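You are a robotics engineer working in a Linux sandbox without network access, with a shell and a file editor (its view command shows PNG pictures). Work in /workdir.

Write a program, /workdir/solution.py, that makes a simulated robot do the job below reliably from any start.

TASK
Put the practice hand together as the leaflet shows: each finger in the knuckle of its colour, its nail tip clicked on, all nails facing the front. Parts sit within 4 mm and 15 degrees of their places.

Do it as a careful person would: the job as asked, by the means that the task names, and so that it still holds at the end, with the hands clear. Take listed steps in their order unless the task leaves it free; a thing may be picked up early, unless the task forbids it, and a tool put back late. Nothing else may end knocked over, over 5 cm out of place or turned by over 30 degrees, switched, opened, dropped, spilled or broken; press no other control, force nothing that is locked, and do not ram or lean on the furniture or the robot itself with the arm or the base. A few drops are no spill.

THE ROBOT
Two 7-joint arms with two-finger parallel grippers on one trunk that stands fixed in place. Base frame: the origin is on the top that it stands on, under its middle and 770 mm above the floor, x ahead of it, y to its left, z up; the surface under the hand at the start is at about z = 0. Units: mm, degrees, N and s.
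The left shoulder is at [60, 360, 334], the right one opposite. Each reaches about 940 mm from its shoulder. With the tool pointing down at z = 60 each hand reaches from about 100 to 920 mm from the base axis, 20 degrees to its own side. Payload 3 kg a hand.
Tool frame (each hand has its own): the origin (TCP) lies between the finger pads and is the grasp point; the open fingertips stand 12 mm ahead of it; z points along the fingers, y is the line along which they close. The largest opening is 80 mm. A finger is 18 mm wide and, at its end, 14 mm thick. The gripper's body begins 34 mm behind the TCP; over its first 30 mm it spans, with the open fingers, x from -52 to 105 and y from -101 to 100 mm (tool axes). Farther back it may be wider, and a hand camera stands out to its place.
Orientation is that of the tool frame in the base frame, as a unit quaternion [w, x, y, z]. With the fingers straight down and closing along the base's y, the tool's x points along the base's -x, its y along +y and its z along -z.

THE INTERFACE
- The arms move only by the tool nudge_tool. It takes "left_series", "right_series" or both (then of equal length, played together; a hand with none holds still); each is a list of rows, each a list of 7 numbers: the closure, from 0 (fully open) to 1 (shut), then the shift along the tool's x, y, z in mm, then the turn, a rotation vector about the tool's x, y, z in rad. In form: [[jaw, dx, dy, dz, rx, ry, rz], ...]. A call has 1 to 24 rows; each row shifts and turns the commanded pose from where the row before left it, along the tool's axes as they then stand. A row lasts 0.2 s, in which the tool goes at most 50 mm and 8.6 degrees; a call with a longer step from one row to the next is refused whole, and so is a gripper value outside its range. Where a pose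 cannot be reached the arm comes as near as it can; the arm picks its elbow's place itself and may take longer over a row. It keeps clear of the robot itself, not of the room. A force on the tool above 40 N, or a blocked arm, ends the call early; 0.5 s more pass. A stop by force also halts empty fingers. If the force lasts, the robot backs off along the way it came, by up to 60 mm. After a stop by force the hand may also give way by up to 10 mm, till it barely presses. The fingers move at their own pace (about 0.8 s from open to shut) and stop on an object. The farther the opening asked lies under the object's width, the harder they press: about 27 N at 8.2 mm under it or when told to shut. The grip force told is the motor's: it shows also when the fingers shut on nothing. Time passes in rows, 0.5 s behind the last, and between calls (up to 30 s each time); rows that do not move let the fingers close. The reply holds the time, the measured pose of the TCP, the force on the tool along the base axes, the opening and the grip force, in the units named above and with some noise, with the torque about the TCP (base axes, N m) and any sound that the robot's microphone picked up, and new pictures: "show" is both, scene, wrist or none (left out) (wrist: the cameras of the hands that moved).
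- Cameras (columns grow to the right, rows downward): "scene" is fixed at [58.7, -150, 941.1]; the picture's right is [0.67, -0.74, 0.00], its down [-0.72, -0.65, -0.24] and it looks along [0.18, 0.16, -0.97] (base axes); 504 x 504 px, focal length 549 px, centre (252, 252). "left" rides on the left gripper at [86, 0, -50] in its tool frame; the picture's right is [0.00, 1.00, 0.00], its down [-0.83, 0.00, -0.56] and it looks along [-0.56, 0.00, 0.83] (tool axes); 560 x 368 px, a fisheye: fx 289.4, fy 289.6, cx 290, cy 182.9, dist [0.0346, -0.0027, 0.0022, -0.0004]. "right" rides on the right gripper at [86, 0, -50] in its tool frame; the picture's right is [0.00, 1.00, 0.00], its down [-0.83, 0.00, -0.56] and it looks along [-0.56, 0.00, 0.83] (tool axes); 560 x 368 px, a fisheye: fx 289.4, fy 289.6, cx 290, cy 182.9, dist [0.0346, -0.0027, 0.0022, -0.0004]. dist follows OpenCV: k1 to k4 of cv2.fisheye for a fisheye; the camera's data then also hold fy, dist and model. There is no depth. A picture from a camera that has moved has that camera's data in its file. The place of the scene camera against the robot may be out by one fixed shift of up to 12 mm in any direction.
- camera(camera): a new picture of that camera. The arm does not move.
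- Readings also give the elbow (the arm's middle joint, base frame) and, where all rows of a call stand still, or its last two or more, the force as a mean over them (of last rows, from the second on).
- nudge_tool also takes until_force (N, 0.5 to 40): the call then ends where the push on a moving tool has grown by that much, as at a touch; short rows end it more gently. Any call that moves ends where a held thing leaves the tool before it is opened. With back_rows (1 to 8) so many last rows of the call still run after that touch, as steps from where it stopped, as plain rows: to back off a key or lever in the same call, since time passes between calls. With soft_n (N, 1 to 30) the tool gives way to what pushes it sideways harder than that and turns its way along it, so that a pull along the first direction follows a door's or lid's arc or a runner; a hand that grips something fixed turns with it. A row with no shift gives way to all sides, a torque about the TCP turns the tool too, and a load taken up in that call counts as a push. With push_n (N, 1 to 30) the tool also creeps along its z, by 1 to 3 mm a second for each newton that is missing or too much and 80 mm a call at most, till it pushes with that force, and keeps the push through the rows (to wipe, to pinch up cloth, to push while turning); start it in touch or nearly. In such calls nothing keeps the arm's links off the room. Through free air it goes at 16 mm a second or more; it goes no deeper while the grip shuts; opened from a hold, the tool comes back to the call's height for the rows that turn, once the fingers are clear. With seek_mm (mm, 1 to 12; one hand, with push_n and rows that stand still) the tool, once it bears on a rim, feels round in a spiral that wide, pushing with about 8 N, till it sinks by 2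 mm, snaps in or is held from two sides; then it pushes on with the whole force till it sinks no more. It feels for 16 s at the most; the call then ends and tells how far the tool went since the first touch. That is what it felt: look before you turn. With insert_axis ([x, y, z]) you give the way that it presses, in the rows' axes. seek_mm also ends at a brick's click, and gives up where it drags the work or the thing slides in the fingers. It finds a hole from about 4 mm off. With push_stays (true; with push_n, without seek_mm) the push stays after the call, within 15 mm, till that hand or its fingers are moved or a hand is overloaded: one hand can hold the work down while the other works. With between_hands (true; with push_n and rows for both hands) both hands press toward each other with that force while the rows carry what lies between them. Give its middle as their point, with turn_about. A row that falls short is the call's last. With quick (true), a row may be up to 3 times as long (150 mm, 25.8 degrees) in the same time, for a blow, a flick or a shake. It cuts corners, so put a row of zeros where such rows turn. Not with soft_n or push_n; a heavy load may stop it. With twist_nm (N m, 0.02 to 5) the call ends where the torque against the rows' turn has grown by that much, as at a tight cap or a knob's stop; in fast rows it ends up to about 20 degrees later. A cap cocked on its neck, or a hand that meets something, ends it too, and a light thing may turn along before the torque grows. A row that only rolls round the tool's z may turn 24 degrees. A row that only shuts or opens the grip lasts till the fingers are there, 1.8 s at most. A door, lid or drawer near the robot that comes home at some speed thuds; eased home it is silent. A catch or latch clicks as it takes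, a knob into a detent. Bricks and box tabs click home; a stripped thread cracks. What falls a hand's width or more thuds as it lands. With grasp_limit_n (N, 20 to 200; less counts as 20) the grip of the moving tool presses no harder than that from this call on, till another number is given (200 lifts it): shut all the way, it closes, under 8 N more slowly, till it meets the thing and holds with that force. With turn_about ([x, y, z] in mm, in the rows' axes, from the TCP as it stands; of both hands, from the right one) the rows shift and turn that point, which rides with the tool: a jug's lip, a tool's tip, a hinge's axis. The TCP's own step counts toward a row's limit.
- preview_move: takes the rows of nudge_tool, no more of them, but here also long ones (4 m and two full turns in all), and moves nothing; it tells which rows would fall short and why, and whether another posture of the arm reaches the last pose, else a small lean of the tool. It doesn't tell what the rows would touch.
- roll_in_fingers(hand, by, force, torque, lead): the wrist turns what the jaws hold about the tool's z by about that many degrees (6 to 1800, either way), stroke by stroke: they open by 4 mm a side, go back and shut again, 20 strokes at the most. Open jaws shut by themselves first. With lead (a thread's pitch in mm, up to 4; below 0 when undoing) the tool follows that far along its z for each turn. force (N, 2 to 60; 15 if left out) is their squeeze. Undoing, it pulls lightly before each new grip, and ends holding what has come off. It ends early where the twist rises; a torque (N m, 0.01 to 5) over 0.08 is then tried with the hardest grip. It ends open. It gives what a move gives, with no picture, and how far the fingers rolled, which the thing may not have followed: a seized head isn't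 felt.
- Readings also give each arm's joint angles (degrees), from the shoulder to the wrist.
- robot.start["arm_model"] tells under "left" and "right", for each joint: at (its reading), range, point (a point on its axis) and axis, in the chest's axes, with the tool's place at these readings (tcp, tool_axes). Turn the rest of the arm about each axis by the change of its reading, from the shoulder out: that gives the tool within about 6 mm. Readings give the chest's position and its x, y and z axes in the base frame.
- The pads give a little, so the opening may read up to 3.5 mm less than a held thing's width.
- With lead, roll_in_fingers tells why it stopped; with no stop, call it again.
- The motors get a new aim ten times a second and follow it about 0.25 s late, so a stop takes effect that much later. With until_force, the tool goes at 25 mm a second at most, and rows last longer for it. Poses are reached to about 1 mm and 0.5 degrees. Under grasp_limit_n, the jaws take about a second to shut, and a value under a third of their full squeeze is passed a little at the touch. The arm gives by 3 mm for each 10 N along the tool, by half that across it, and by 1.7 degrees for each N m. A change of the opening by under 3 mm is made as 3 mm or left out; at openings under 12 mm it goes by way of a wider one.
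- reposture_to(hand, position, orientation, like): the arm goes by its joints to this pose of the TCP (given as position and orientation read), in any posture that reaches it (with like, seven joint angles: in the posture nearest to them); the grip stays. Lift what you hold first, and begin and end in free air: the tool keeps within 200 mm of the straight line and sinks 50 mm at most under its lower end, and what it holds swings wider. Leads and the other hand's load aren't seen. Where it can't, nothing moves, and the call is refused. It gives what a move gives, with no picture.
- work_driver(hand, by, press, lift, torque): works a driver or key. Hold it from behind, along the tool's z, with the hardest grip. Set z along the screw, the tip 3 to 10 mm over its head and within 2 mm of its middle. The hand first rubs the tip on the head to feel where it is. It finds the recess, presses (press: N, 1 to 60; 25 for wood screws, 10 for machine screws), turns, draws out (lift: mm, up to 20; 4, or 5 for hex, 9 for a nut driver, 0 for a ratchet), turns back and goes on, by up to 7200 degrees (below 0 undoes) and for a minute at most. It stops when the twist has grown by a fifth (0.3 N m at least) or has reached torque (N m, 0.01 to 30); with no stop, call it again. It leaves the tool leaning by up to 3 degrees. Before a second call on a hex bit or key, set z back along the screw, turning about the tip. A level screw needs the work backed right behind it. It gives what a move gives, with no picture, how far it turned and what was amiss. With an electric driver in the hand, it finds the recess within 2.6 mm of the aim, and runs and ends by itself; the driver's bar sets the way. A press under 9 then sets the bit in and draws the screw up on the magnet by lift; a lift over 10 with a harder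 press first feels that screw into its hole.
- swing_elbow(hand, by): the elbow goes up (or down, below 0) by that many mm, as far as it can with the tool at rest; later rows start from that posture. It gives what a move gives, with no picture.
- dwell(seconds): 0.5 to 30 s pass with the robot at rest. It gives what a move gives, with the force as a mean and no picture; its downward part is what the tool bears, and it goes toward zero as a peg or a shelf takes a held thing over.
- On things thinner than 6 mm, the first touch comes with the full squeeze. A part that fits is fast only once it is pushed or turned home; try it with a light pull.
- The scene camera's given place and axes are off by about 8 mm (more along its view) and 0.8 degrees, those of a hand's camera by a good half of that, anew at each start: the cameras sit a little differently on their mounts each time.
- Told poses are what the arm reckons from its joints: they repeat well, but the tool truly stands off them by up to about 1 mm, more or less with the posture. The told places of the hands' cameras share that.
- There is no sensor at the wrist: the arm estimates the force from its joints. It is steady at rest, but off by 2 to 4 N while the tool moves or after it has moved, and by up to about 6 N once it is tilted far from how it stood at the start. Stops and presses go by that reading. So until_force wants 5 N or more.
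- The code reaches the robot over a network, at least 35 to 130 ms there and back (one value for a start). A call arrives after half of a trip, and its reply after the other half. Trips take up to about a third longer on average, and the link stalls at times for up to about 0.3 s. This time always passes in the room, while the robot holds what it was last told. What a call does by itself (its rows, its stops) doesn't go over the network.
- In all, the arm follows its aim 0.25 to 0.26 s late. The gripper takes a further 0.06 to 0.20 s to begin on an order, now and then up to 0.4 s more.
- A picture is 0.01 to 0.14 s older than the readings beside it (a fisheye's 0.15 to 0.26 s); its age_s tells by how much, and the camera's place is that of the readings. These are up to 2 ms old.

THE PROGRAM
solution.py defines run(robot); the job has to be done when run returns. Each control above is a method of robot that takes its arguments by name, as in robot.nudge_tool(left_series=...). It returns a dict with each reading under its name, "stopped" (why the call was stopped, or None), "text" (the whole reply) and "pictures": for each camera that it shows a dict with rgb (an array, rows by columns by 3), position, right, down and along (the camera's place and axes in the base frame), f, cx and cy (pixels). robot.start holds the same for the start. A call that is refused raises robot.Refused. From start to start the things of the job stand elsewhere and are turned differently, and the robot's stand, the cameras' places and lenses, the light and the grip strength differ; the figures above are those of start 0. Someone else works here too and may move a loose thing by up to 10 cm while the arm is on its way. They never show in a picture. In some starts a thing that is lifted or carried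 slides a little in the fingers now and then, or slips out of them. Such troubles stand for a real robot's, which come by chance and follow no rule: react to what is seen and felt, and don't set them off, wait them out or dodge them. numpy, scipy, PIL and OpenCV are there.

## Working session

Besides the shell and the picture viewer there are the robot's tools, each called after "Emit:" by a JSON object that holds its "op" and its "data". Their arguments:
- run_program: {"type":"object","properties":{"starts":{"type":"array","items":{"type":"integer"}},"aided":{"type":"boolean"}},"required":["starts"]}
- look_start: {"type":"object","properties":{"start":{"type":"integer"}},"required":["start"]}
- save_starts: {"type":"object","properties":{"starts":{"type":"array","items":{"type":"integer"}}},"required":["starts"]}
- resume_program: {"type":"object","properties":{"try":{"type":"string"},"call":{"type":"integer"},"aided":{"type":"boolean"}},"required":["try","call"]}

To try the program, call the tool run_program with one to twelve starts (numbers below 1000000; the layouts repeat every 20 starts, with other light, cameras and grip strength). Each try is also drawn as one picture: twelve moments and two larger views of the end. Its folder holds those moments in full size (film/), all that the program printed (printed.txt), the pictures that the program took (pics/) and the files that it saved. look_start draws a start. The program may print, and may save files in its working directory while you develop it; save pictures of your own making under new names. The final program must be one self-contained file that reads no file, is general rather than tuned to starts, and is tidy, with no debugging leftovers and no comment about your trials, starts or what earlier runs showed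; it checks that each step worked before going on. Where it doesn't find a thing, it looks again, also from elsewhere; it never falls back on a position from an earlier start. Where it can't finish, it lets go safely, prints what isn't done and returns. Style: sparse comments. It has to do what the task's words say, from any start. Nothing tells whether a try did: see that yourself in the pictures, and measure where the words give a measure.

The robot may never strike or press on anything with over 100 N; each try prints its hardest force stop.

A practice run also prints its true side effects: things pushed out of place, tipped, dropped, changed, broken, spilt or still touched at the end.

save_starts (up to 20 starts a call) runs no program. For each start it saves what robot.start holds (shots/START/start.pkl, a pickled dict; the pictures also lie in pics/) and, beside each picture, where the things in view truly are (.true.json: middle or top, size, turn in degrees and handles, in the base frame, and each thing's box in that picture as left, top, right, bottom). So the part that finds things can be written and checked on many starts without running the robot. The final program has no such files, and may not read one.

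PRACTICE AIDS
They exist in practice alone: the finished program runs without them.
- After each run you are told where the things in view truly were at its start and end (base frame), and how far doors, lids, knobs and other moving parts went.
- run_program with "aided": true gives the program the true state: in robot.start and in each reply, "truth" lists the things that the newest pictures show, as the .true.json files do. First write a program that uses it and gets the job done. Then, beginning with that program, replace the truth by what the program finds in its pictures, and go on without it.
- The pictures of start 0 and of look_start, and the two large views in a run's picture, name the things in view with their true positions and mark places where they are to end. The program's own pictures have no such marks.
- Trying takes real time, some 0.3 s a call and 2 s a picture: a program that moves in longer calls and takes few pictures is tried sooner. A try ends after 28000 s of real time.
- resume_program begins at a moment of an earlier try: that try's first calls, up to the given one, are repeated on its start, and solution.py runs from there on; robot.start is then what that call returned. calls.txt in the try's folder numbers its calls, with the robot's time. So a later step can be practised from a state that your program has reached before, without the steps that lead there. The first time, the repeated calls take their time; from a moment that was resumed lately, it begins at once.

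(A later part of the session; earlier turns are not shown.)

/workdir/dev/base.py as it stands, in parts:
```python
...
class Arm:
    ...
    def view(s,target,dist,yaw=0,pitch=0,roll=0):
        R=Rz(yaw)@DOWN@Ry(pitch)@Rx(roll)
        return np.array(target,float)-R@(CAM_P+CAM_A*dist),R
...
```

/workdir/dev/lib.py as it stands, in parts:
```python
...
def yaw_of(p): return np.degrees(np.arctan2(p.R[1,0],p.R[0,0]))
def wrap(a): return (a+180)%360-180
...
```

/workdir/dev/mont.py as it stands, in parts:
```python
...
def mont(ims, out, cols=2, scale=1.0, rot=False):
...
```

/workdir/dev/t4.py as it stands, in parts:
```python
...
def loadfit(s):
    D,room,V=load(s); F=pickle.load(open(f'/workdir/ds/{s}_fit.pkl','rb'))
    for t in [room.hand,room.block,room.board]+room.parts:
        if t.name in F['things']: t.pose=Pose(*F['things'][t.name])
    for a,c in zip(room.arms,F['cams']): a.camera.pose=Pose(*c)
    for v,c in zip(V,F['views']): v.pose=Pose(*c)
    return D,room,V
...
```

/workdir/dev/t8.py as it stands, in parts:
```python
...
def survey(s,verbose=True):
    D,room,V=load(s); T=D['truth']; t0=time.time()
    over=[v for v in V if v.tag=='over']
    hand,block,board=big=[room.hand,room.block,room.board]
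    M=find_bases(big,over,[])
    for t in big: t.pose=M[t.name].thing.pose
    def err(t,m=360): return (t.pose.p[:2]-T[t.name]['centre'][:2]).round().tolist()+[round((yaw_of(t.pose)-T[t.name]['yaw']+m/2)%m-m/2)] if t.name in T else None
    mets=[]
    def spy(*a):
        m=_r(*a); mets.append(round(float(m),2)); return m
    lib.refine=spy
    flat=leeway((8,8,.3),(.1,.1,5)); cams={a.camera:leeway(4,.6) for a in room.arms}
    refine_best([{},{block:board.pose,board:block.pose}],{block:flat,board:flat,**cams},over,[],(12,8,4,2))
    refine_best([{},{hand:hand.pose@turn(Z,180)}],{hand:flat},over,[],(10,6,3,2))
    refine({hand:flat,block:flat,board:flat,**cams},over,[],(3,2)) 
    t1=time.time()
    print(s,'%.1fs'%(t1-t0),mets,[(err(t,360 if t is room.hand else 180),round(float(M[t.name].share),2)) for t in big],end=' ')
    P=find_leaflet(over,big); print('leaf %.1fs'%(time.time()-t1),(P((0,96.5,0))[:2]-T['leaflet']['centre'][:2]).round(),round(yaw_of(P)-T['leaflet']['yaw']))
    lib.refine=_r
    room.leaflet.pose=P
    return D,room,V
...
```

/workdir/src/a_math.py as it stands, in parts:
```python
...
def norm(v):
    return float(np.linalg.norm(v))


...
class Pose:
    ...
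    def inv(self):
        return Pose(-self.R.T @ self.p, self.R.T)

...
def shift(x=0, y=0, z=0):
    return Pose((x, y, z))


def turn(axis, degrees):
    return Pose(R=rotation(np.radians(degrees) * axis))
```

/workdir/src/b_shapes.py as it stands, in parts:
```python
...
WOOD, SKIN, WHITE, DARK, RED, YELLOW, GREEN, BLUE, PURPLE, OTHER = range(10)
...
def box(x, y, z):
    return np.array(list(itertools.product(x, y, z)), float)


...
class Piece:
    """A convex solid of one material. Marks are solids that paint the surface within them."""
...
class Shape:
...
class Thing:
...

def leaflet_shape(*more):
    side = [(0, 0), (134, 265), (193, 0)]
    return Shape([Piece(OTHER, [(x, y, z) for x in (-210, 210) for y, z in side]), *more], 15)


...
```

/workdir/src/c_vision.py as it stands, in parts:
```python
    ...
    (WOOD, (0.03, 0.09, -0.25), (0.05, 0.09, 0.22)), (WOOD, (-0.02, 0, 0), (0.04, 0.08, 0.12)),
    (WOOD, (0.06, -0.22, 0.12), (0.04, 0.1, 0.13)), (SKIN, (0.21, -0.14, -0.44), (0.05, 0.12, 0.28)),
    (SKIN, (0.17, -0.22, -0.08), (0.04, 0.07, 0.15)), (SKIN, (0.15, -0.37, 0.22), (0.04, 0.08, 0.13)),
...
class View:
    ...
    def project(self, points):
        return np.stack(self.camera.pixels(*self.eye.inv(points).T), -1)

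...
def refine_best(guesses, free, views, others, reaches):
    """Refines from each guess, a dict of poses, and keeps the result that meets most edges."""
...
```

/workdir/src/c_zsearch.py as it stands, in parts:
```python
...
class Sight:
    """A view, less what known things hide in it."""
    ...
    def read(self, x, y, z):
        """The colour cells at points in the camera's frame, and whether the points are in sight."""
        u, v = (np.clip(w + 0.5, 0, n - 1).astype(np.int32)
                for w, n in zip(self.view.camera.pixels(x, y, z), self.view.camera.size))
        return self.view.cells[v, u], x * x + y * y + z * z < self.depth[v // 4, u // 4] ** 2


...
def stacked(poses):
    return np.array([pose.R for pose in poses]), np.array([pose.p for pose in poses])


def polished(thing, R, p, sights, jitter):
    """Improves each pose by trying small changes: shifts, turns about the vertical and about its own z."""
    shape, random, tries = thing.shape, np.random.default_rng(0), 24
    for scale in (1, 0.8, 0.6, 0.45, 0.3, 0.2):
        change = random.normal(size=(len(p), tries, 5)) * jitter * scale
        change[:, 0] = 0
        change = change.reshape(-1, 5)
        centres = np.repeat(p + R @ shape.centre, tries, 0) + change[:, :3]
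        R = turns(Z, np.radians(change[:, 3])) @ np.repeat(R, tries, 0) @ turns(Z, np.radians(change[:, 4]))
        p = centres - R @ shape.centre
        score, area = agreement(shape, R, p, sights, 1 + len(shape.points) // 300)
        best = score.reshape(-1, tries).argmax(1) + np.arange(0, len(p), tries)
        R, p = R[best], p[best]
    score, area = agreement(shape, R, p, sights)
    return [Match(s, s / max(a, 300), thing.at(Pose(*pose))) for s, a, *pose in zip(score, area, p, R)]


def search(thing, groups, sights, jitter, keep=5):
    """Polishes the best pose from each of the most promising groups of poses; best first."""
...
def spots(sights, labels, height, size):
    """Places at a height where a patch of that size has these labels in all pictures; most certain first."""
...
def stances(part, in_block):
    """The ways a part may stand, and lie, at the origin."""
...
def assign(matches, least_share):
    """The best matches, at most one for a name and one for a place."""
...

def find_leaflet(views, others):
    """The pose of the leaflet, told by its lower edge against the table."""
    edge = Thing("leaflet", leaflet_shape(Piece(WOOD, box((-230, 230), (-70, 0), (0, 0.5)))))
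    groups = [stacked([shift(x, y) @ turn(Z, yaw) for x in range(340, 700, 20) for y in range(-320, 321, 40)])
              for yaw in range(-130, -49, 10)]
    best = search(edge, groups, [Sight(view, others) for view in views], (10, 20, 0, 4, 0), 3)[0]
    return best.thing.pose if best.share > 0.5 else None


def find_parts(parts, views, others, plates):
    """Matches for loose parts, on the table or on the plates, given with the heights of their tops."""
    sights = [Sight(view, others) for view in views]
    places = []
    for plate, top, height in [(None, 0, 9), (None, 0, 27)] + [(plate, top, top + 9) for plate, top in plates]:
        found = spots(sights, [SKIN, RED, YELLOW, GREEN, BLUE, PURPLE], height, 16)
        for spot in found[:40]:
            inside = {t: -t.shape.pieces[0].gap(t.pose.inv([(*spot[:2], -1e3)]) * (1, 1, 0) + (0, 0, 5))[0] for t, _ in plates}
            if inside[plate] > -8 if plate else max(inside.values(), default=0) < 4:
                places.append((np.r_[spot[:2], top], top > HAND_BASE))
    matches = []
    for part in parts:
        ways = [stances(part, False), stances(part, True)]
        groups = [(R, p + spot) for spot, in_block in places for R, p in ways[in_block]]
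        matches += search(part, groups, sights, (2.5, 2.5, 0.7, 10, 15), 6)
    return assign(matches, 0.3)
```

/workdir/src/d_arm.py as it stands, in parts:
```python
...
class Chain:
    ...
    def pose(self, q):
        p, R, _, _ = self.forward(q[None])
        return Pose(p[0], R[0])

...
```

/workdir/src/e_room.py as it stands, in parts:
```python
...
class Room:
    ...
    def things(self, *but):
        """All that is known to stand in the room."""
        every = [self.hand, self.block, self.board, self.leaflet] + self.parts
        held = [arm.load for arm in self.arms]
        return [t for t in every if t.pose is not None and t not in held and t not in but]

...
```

View /workdir/v/a.png

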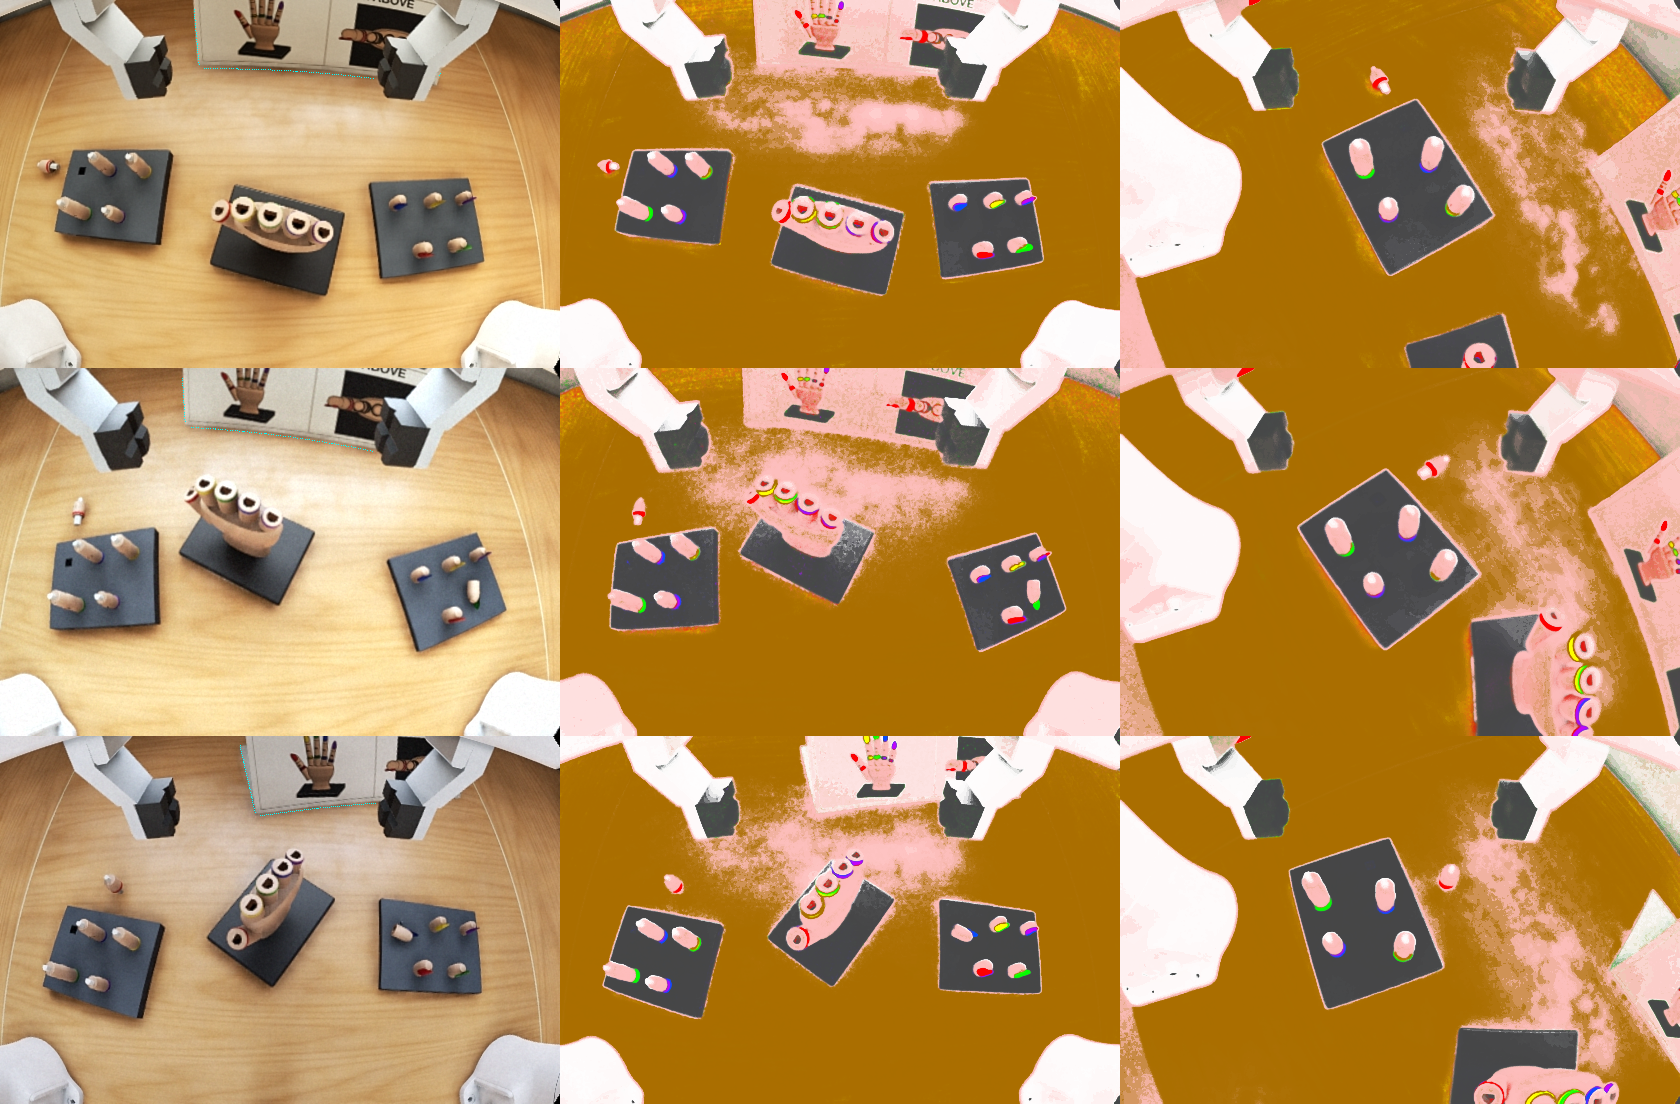

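```bash
cd /workdir/dev && cat > t13.py <<'EOF'
from t4 import *
ims=[]
for s in range(20):
    D,room,V=loadfit(s); T=D['truth']
    P=shift(*T['leaflet']['centre'][:2])@turn(Z,T['leaflet']['yaw'])@shift(y=-96.5)
    over=[v for v in V if v.tag=='over']
    S=[Sight(v,room.things()) for v in over]
    xs,hs=np.meshgrid(np.arange(-230,231,2.),np.arange(200,-90,-2.))
    pts=np.stack([xs,np.where(hs>0,hs*134/297,hs),np.where(hs>0,hs*265/297,0)],-1).reshape(-1,3)
    acc=np.zeros((len(pts),3)); n=np.zeros(len(pts)); rgb=np.zeros((len(pts),3))
    for x in S:
        c,seen=x.read(*x.eye.inv(P(pts)).T.astype(np.float32))
        acc+=seen[:,None]*(TONE_LOW+TONE_STEP*np.array(np.unravel_index(c,TONE_CELLS)).T); n+=seen
        u=np.clip(x.view.project(P(pts)).round().astype(int),0,[559,367]); rgb+=seen[:,None]*x.view.rgb[u[:,1],u[:,0]]
    acc/=np.maximum(n,1)[:,None]; rgb/=np.maximum(n,1)[:,None]
    h=hs.ravel(); a=abs(xs.ravel())<200
    print(s,T['leaflet']['centre'][:2],T['leaflet']['yaw'],'paper',np.median(acc[(n>0)&a&(h>8)&(h<30)],0),'strip',np.median(acc[(n>0)&a&(h<-8)&(h>-50)],0))
    ims.append(rgb.reshape(*xs.shape,3)[...,::-1].astype(np.uint8))
mont(ims,'/workdir/v/a.png',5,1.3)
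EOF
python t13.py
```

```text
0 [597.0, -126.0] -103.0 paper [ 0.1  -0.58  0.17] strip [ 0.03 -0.   -0.07]
1 [614.0, -90.0] -93.0 paper [ 0.15 -0.36 -0.13] strip [ 0.09 -0.03 -0.1 ]
2 [598.0, -145.0] -107.0 paper [ 0.09 -0.57  0.23] strip [ 0.02  0.03 -0.07]
3 [615.0, -128.0] -83.0 paper [ 0.15 -0.42 -0.05] strip [ 0.06 -0.06 -0.02]
4 [616.0, -79.0] -100.0 paper [ 0.14 -0.32 -0.1 ] strip [ 0.1 -0.1  0. ]
5 [602.0, -42.0] -72.0 paper [ 0.16 -0.46 -0.11] strip [ 0.12 -0.05 -0.12]
6 [601.0, -87.0] -108.0 paper [ 0.09 -0.56  0.13] strip [ 0.05 -0.07 -0.03]
7 [527.0, -162.0] -79.0 paper [ 0.13 -0.53  0.15] strip [ 0.03  0.07 -0.1 ]
8 [621.0, -55.0] -89.0 paper [ 0.12 -0.51 -0.02] strip [ 0.09  0.03 -0.35]
9 [644.0, -112.0] -103.0 paper [ 0.15 -0.43 -0.1 ] strip [ 0.08  0.01 -0.17]
10 [637.0, -162.0] -79.0 paper [ 0.13 -0.44  0.  ] strip [ 0.09 -0.12  0.  ]
11 [576.0, -169.0] -101.0 paper [ 0.12 -0.52  0.1 ] strip [ 0.03 -0.01 -0.05]
12 [570.0, -171.0] -82.0 paper [ 0.12 -0.54  0.1 ] strip [ 0.04 -0.   -0.07]
13 [603.0, -128.0] -98.0 paper [ 0.12 -0.6   0.13] strip [ 0.06 -0.   -0.15]
14 [639.0, -92.0] -79.0 paper [ 0.14 -0.41 -0.07] strip [ 0.11 -0.06 -0.1 ]
15 [620.0, -84.0] -103.0 paper [ 0.11 -0.51  0.1 ] strip [ 0.04 -0.02 -0.02]
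16 [579.0, -136.0] -72.0 paper [ 0.12 -0.54  0.15] strip [ 0.04  0.03 -0.1 ]
17 [650.0, -88.0] -82.0 paper [ 0.13 -0.47 -0.1 ] strip [ 0.07 -0.04 -0.12]
18 [592.0, -80.0] -96.0 paper [ 0.12 -0.52  0.08] strip [ 0.09 -0.01 -0.17]
19 [607.0, -130.0] -100.0 paper [ 0.11 -0.53  0.  ] strip [ 0.08 -0.02 -0.17]
```

View /workdir/v/a.png

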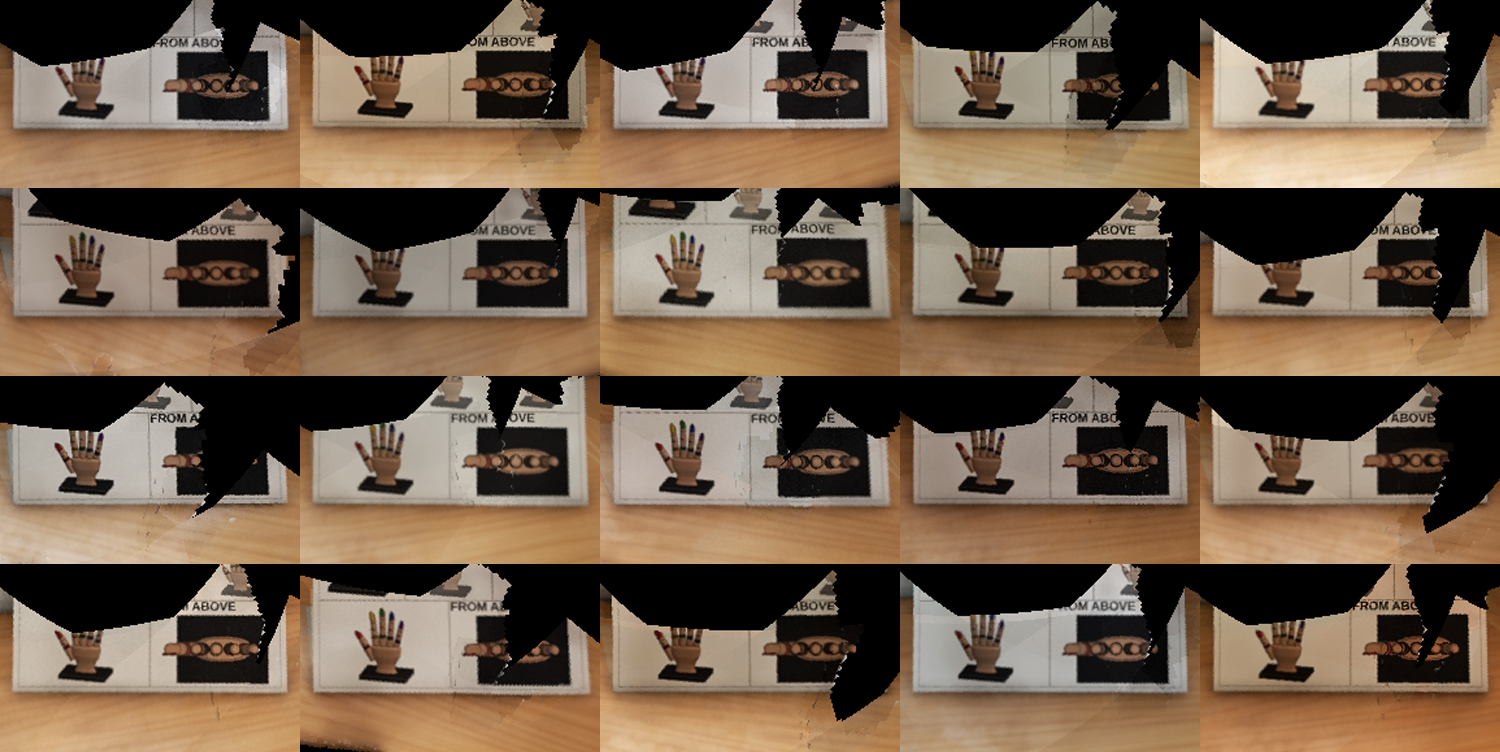

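```bash
cd /workdir && python - <<'EOF'
s=open('src/c_vision.py').read()
s=s.replace("""    (WOOD, (0.06, -0.22, 0.12), (0.04, 0.1, 0.13)), (SKIN""","""    (WOOD, (0.08, -0.05, -0.05), (0.035, 0.08, 0.16)),
    (WOOD, (0.06, -0.22, 0.12), (0.04, 0.1, 0.13)), (SKIN""")
open('src/c_vision.py','w').write(s)
s=open('src/b_shapes.py').read()
s=s.replace("""def leaflet_shape(*more):
    side = [(0, 0), (134, 265), (193, 0)]
    return Shape([Piece(OTHER, [(x, y, z) for x in (-210, 210) for y, z in side]), *more], 15)""",
"""def leaflet_shape(*more):
    side = [(0, 0), (134, 265), (193, 0)]
    dark_print = Piece(DARK, box((42, 182), (0, 60), (13, 108)))
    return Shape([Piece(OTHER, [(x, y, z) for x in (-210, 210) for y, z in side], [dark_print]), *more], 15)""")
open('src/b_shapes.py','w').write(s)
s=open('src/c_zsearch.py').read()
s=s.replace("box((-230, 230), (-70, 0), (0, 0.5))","box((-230, 230), (-45, 0), (0, 0.5))").replace("best.share > 0.5 else","best.share > 0.3 else")
s=s.replace("return best.thing.pose if","print(round(best.share,2),end=' ')\n    return best.thing.pose if")
open('src/c_zsearch.py','w').write(s)
EOF
cd dev; (python t8.py 0 1 2 3 4 5 6 7 8 9 > /tmp/a.txt 2>&1 &  python t8.py 10 11 12 13 14 15 16 17 18 19 > /tmp/b.txt 2>&1; wait); cat /tmp/a.txt /tmp/b.txt
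```

```text
0 1.3s [0.55, 0.84, 0.28, 0.81] [([0.0, 0.0, 0], 0.4), ([-0.0, -0.0, 0], 0.48), ([-0.0, 1.0, 0], 0.57)] 0.85 leaf 0.1s [-2. -3.] -2
1 1.3s [0.66, 0.84, 0.32, 0.85] [([1.0, 0.0, 0], 0.3), ([1.0, 1.0, 0], 0.47), ([0.0, -1.0, 0], 0.52)] 0.69 leaf 0.1s [ -1. -36.] 0
2 1.3s [0.59, 0.71, 0.57, 0.26] [([-1.0, -1.0, 0], 0.51), ([1.0, -1.0, 0], 0.47), ([-1.0, -2.0, 0], 0.61)] 0.88 leaf 0.1s [-0. -6.] 0
3 1.2s [0.62, 0.89, 0.74, 0.33] [([0.0, -0.0, 0], 0.42), ([-1.0, -0.0, 0], 0.44), ([-1.0, 0.0, 0], 0.51)] 0.55 leaf 0.1s [-8. -4.] -13
4 1.3s [0.81, 0.65, 0.8, 0.31] [([1.0, 1.0, 0], 0.31), ([0.0, -0.0, 0], 0.35), ([1.0, -1.0, 0], 0.5)] 0.52 leaf 0.1s [-10. -65.] -2
5 1.3s [0.62, 0.83, 0.28, 0.33] [([-2.0, -3.0, 3], 0.32), ([0.0, -0.0, -1], 0.4), ([-0.0, -1.0, 0], 0.52)] 0.7 leaf 0.1s [ -4. -33.] -5
6 1.2s [0.65, 0.84, 0.87, 0.26] [([0.0, 0.0, 0], 0.48), ([0.0, 0.0, 0], 0.46), ([-0.0, 1.0, 0], 0.57)] 0.62 leaf 0.1s [-11. -42.] 2
7 0.8s [0.75, 0.56, 0.83, 0.3] [([0.0, -0.0, -1], 0.31), ([18.0, -22.0, 90], 0.18), ([1.0, 0.0, 0], 0.46)] 0.59 leaf 0.1s [ 11. -74.] -3
8 1.3s [0.63, 0.82, 0.31, 0.89] [([1.0, -0.0, 0], 0.34), ([0.0, -0.0, 0], 0.47), ([-0.0, -0.0, 0], 0.59)] 0.69 leaf 0.1s [ -2. -70.] -6
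9 1.3s [0.55, 0.82, 0.91, 0.3] [([0.0, -0.0, 0], 0.43), ([0.0, 0.0, 0], 0.44), ([0.0, -0.0, 0], 0.59)] 0.68 leaf 0.1s [-10. -48.] 1
10 1.4s [0.58, 0.9, 0.29, 0.9] [([-0.0, 0.0, 0], 0.46), ([-0.0, 1.0, 0], 0.48), ([-1.0, 0.0, 0], 0.61)] 0.61 leaf 0.1s [-6.  2.] -9
11 1.3s [0.82, 0.64, 0.85, 0.28] [([0.0, -0.0, 0], 0.48), ([1.0, 0.0, 0], 0.44), ([-1.0, -0.0, 0], 0.56)] 0.53 leaf 0.1s [-4. 27.] -13
12 1.2s [0.64, 0.85, 0.77, 0.34] [([-0.0, 1.0, 0], 0.43), ([0.0, 0.0, 0], 0.49), ([-1.0, 0.0, 0], 0.61)] 0.43 leaf 0.1s [-16.  39.] -14
13 1.3s [0.64, 0.88, 0.89, 0.3] [([1.0, 0.0, 0], 0.45), ([1.0, -0.0, 0], 0.47), ([-0.0, -0.0, -1], 0.6)] 0.83 leaf 0.1s [-2. -2.] -2
14 1.2s [0.83, 0.63, 0.83, 0.27] [([-1.0, 1.0, 0], 0.41), ([-0.0, 0.0, 0], 0.44), ([-0.0, 0.0, 0], 0.6)] 0.71 leaf 0.1s [  7. -49.] 0
15 1.2s [0.77, 0.66, 0.53, 0.29] [([-0.0, 0.0, 0], 0.43), ([-0.0, 1.0, 0], 0.44), ([-0.0, 1.0, 0], 0.64)] 0.39 leaf 0.1s [-26. -77.] -12
16 1.3s [0.63, 0.87, 0.27, 0.92] [([0.0, 0.0, 0], 0.36), ([0.0, 0.0, 0], 0.42), ([-0.0, -0.0, 0], 0.5)] 0.56 leaf 0.1s [-10.  -3.] -15
17 1.2s [0.62, 0.82, 0.32, 0.91] [([-1.0, 1.0, 0], 0.36), ([-2.0, 0.0, 0], 0.5), ([0.0, 0.0, 0], 0.59)] 0.34 leaf 0.1s [-28. -43.] -27
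18 1.2s [0.66, 0.84, 0.3, 0.81] [([0.0, 0.0, 0], 0.42), ([0.0, -0.0, 0], 0.5), ([0.0, -1.0, 0], 0.53)] 0.58 leaf 0.1s [ -8. -34.] -4
19 1.4s [0.84, 0.59, 0.75, 0.28] [([0.0, 0.0, 0], 0.48), ([1.0, -0.0, 0], 0.49), ([0.0, -0.0, 0], 0.62)] 0.77 leaf 0.1s [  1. -14.] -2
```

```bash
cd /workdir && python - <<'EOF'
s=open('src/c_zsearch.py').read()
s=s.replace("for scale in (1, 0.8, 0.6, 0.45, 0.3, 0.2):","for scale in np.geomspace(1, 0.15, 10):")
a=s.index("def find_leaflet"); b=s.index("def find_parts")
s=s[:a]+'''def find_leaflet(leaflet, views, others):
    """Tells the leaflet by the lower part of its print and the table before it."""
    foot = Thing("leaflet", Shape([Piece(OTHER, [(x, y, z) for x in (-210, 210) for y, z in ((0, 0), (60, 119), (9, 0))],
                                         leaflet.shape.pieces[0].marks),
                                   Piece(WOOD, box((-210, 210), (-40, 0), (0, 0.5)))], 15))
    groups = [stacked([shift(x, y) @ turn(Z, yaw) for x in range(340, 700, 15) for y in range(-320, 321, 25)])
              for yaw in range(-130, -49, 8)]
    best = search(foot, groups, [Sight(view, others) for view in views], (12, 30, 0, 6, 0), 4)[0]
    print(round(best.share,2),end=' ')
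    return best.thing.pose if best.share > 0.4 else None


'''+s[b:]
open('src/c_zsearch.py','w').write(s)
s=open('src/b_shapes.py').read()
s=s.replace("def leaflet_shape(*more)","def leaflet_shape()").replace("[dark_print]), *more], 15)","[dark_print])], 15)")
open('src/b_shapes.py','w').write(s)
s=open('dev/t8.py').read()
s=s.replace("find_leaflet(over,big)","find_leaflet(room.leaflet,over,big)")
s=s.replace("""    refine_best([{},{hand:hand.pose@turn(Z,180)}],{hand:flat},over,[],(10,6,3,2))""","""    G=polished(hand,*stacked([hand.pose,hand.pose@turn(Z,180)]),[Sight(v,[]) for v in over],(4,4,0,4,0))
    mets.append([round(g.score/1000) for g in G])
    refine_best([{hand:g.thing.pose} for g in G],{hand:flat},over,[],(6,4,2))""")
open('dev/t8.py','w').write(s)
EOF
cd dev; (python t8.py 0 1 2 3 4 5 6 7 8 9 > /tmp/a.txt 2>&1 &  python t8.py 10 11 12 13 14 15 16 17 18 19 > /tmp/b.txt 2>&1; wait); cat /tmp/a.txt /tmp/b.txt | cut -c1-200
```

```text
0 1.7s [0.84, 0.61, [27, 36], 0.28, 0.79] [([0.0, 0.0, 0], 0.39), ([-0.0, -0.0, 0], 0.49), ([-0.0, 1.0, 0], 0.6)] 0.88 leaf 0.3s [0. 2.] 0
1 1.6s [0.65, 0.84, [22, 30], 0.32, 0.85] [([1.0, 0.0, 0], 0.29), ([1.0, 1.0, 0], 0.47), ([0.0, -1.0, 0], 0.51)] 0.72 leaf 0.3s [-6.  3.] 0
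2 1.7s [0.59, 0.71, [37, 29], 0.57, 0.28] [([-1.0, -1.0, 0], 0.5), ([1.0, -1.0, 0], 0.48), ([-1.0, -2.0, 0], 0.61)] 0.89 leaf 0.3s [-0.  1.] 1
3 1.6s [0.62, 0.89, [34, 29], 0.73, 0.28] [([0.0, -0.0, 0], 0.42), ([-1.0, -0.0, 0], 0.43), ([-1.0, 0.0, 0], 0.51)] 0.87 leaf 0.3s [-1.  0.] -1
4 1.6s [0.81, 0.66, [32, 27], 0.8, 0.28] [([1.0, 1.0, 0], 0.33), ([0.0, -0.0, 0], 0.35), ([1.0, -1.0, 0], 0.51)] 0.7 leaf 0.2s [ 1. -6.] 0
5 1.6s [0.62, 0.83, [30, 39], 0.28, 0.84] [([0.0, -0.0, 0], 0.3), ([0.0, -0.0, -1], 0.39), ([-0.0, -1.0, 0], 0.52)] 0.68 leaf 0.2s [-7.  2.] -3
6 1.5s [0.65, 0.84, [38, 32], 0.86, 0.33] [([0.0, 0.0, 0], 0.45), ([0.0, 0.0, 0], 0.47), ([-0.0, 1.0, 0], 0.57)] 0.87 leaf 0.3s [1. 0.] 0
7 0.9s [0.75, 0.57, [18, 14], 0.83, 0.3] [([0.0, 0.0, -1], 0.34), ([18.0, -22.0, 90], 0.18), ([1.0, 0.0, 0], 0.47)] 0.84 leaf 0.2s [-2.  5.] 1
8 1.6s [0.62, 0.82, [25, 33], 0.3, 0.89] [([1.0, -0.0, 0], 0.35), ([0.0, -0.0, 0], 0.47), ([-0.0, -0.0, 0], 0.59)] 0.76 leaf 0.3s [ -4. -13.] -2
9 1.6s [0.56, 0.82, [36, 27], 0.91, 0.24] [([0.0, -0.0, 0], 0.44), ([0.0, 0.0, 0], 0.44), ([0.0, -0.0, 0], 0.59)] 0.78 leaf 0.3s [-6.  3.] 2
10 1.7s [0.59, 0.91, [37, 47], 0.31, 0.9] [([-0.0, 0.0, 0], 0.46), ([-0.0, 1.0, 0], 0.46), ([-1.0, 0.0, 0], 0.61)] 0.74 leaf 0.3s [-6.  8.] -3
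11 1.5s [0.64, 0.83, [40, 34], 0.86, 0.33] [([0.0, -0.0, 0], 0.47), ([1.0, 0.0, 0], 0.48), ([-1.0, -0.0, 0], 0.55)] 0.86 leaf 0.3s [3. 3.] 0
12 1.6s [0.64, 0.85, [33, 29], 0.77, 0.34] [([-0.0, 1.0, 0], 0.43), ([0.0, 0.0, 0], 0.49), ([-1.0, 0.0, 0], 0.61)] 0.89 leaf 0.3s [ 0. -2.] 0
13 1.6s [0.63, 0.88, [40, 31], 0.88, 0.3] [([1.0, 0.0, 0], 0.47), ([1.0, -0.0, 0], 0.46), ([-0.0, -0.0, -1], 0.61)] 0.87 leaf 0.3s [ 0. -0.] 0
14 1.5s [0.84, 0.63, [34, 29], 0.83, 0.28] [([-1.0, 1.0, 0], 0.41), ([-0.0, 0.0, 0], 0.43), ([-0.0, 0.0, 0], 0.6)] 0.68 leaf 0.3s [-8.  3.] 1
15 1.6s [0.77, 0.66, [35, 29], 0.54, 0.26] [([-0.0, 0.0, 0], 0.43), ([-0.0, 1.0, 0], 0.44), ([-0.0, 1.0, 0], 0.64)] 0.81 leaf 0.2s [-2. -4.] 2
16 1.6s [0.63, 0.87, [28, 38], 0.27, 0.93] [([0.0, 0.0, 0], 0.34), ([0.0, 0.0, 0], 0.42), ([-0.0, -0.0, 0], 0.51)] 0.89 leaf 0.3s [-4.  5.] 0
17 1.6s [0.6, 0.82, [30, 37], 0.27, 0.91] [([-1.0, 1.0, 0], 0.36), ([-2.0, 0.0, 0], 0.49), ([0.0, 0.0, 0], 0.59)] 0.82 leaf 0.3s [ 1. -6.] 0
18 1.6s [0.84, 0.66, [31, 39], 0.28, 0.82] [([0.0, 0.0, 0], 0.42), ([0.0, -0.0, 0], 0.49), ([0.0, -1.0, 0], 0.57)] 0.81 leaf 0.3s [-2.  1.] 1
19 1.7s [0.84, 0.59, [42, 33], 0.75, 0.27] [([0.0, 0.0, 0], 0.49), ([1.0, -0.0, 0], 0.51), ([0.0, -0.0, 0], 0.62)] 0.85 leaf 0.3s [4. 2.] 0
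```

```bash
cd /workdir && python - <<'EOF'
s=open('src/c_zsearch.py').read()
s=s.replace("    print(round(best.share,2),end=' ')\n","")
a=s.index("def find_parts")
s=s[:a]+'''def find_parts(parts, views, others, bases):
    """Matches for loose parts, on the table or on the bases."""
    sights = [Sight(view, others) for view in views]

    def beyond(base, points):
        return base.shape.pieces[0].gap(base.pose.inv(points * (1, 1, 0) + 6 * Z))

    places = []
    for base, height in [(None, 9), (None, 27)] + [(base, 9) for base in bases]:
        top = base.shape.pieces[0].corners[:, 2].max() if base else 0
        found = spots(sights, [SKIN, RED, YELLOW, GREEN, BLUE, PURPLE], top + height, 16)
        there = beyond(base, found) < 6 if base else np.min([beyond(b, found) for b in bases], axis=0) > -4
        places += [(np.r_[spot[:2], top], int(top > HAND_BASE)) for spot in found[there][:25]]
    matches = []
    for part in parts:
        ways = [stances(part, False), stances(part, True)]
        groups = [(R, p + spot) for spot, in_block in places for R, p in ways[in_block]]
        matches += search(part, groups, sights, (2.5, 2.5, 0.7, 10, 15), 6)
    return assign(matches, 0.2)
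'''
open('src/c_zsearch.py','w').write(s)
EOF
cd dev; cat > t14.py <<'EOF'
from t4 import *
import pickle
def go(s):
    D,room,V=loadfit(s); T=D['truth']; t0=time.time()
    room.leaflet.pose=shift(*T['leaflet']['centre'][:2])@turn(Z,T['leaflet']['yaw'])@shift(y=-96.5)
    for p in room.parts: p.pose=None
    over=[v for v in V if v.tag=='over']
    bases=[t for t in (room.hand,room.block,room.board) if t.pose is not None]
    M=find_parts(room.parts,over,room.things(),bases)
    out=[]
    for p in room.parts:
        if p.name not in M: out.append(p.name[:3]+' MISSING'); continue
        m=M[p.name]; c=np.array(T[p.name]['centre']); e=norm(m.thing.centre-c)
        lying=m.thing.pose.R[2,2]<.5
        out.append('%s%s %.0f/%.2f%s'%(p.name[:2],'L' if lying else '',e,m.share,'/%d'%wrap(yaw_of(m.thing.pose)-T[p.name]['yaw']) if p.is_tip and not lying else ''))
    print(s,'%.1fs'%(time.time()-t0),' '.join(out),flush=True)
    pickle.dump({n:(m.thing.pose.p,m.thing.pose.R) for n,m in M.items()},open(f'/workdir/ds/{s}_found.pkl','wb'))
for s in map(int,sys.argv[1:]): go(s)
EOF
(python t14.py 0 1 2 3 4 5 6 7 8 9 > /tmp/a.txt 2>&1 &  python t14.py 10 11 12 13 14 15 16 17 18 19 > /tmp/b.txt 2>&1; wait); cat /tmp/a.txt /tmp/b.txt | cut -c1-220
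```

```text
0 1.7s mi 1/0.62 ri 0/0.63 in 1/0.50 li 2/0.56 th 1/0.56 miL 1/0.47 ri 0/0.56/2 inL 1/0.42 li 2/0.56/-16 th 1/0.71/-9
1 3.4s mi 2/0.57 ri 2/0.56 in 3/0.51 li 2/0.53 thu MISSING mi 1/0.66/1 riL 317/0.71 inL 271/0.68 liL 347/0.61 th 1/0.78/-4
2 1.6s mi 1/0.56 ri 2/0.60 in 56/0.46 li 1/0.50 thL 1/0.44 mi 0/0.52/-2 ri 1/0.58/-8 in 1/0.50/-18 li 2/0.67/-8 thL 1/0.48
3 3.5s mi 1/0.66 ri 2/0.63 in 1/0.56 li 0/0.63 th 2/0.44 mi 2/0.70/3 riL 1/0.72 in 1/0.54/-12 liL 103/0.44 th 3/0.71/-18
4 3.6s mi 1/0.54 ri 2/0.53 inL 277/0.51 li 2/0.51 thL 1/0.24 miL 1/0.76 ri 1/0.61/-1 inL 293/0.72 liL 333/0.71 th 1/0.83/-10
5 3.4s mi 1/0.71 ri 2/0.56 in 3/0.53 li 1/0.61 thL 2/0.26 miL 1/0.72 ri 2/0.57/-6 inL 54/0.38 liL 1/0.65 th 0/0.79/-13
6 1.8s mi 1/0.62 ri 1/0.61 in 57/0.46 li 2/0.53 thL 1/0.60 miL 2/0.38 ri 1/0.59/-9 in 1/0.41/-19 li 291/0.78/-102 th 1/0.71/-5
7 1.2s mi 2/0.66 ri 2/0.65 in 2/0.52 li 2/0.70 th 149/0.39 miL 2/0.38 ri 1/0.63/-2 inL 1/0.50 li 1/0.64/-4 th 2/0.73/-9
8 3.5s mi 2/0.67 ri 2/0.64 in 3/0.57 li 1/0.63 thL 0/0.35 mi 1/0.49/7 riL 1/0.37 in 2/0.48/-18 liL 1/0.28 thu MISSING
9 2.8s mi 0/0.68 ri 1/0.66 in 57/0.52 li 1/0.66 th 0/0.34 mi 1/0.62/11 ri 1/0.59/-2 in 2/0.55/-15 li 2/0.66/-3 thL 1/0.68
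10 3.7s mi 2/0.63 ri 2/0.64 in 3/0.48 li 2/0.58 th 1/0.43 mi 2/0.62/8 riL 1/0.70 inL 224/0.59 liL 274/0.55 th 1/0.75/2
11 1.7s mi 2/0.66 ri 1/0.64 in 57/0.49 li 2/0.63 th 1/0.43 mi 1/0.65/0 ri 2/0.60/-4 in 2/0.51/-17 li 1/0.62/-3 thL 2/0.58
12 1.8s mi 1/0.59 ri 1/0.62 in 56/0.53 li 1/0.58 thL 1/0.26 miL 1/0.61 ri 1/0.60/-7 in 1/0.43/3 li 0/0.61/-6 th 3/0.72/-8
13 1.7s mi 2/0.62 ri 1/0.61 in 2/0.50 li 1/0.58 th 1/0.55 mi 1/0.52/1 ri 1/0.50/-18 in 1/0.42/-7 li 2/0.57/-8 th 1/0.65/-6
14 3.5s mi 1/0.69 ri 1/0.67 in 2/0.53 li 2/0.60 th 3/0.57 mi 2/0.62/1 ri 1/0.56/-5 in 1/0.55/-17 liL 1/0.59 thL 2/0.67
15 1.9s mi 2/0.65 ri 2/0.68 in 58/0.52 li 2/0.62 th 2/0.59 mi 1/0.65/-2 riL 187/0.21 inL 133/0.50 liL 197/0.55 thL 2/0.54
16 1.9s mi 1/0.69 ri 1/0.60 in 1/0.49 li 1/0.60 th 1/0.60 miL 1/0.57 ri 2/0.55/-18 inL 77/0.24 li 1/0.67/-9 th 1/0.74/-7
17 2.5s mi 2/0.70 ri 1/0.63 in 4/0.55 li 2/0.65 thL 1/0.45 mi 1/0.63/4 ri 1/0.56/0 inL 2/0.49 li 1/0.57/-8 thu MISSING
18 2.5s mi 0/0.71 ri 1/0.69 in 56/0.53 li 1/0.57 th 2/0.58 miL 2/0.52 ri 1/0.59/-11 in 1/0.47/-8 li 2/0.56/-7 th 2/0.72/-1
19 1.9s mi 2/0.67 ri 2/0.61 in 3/0.49 li 1/0.56 thL 1/0.56 mi 2/0.54/-5 riL 1/0.55 in 1/0.44/-19 liL 2/0.44 th 2/0.65/1
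```

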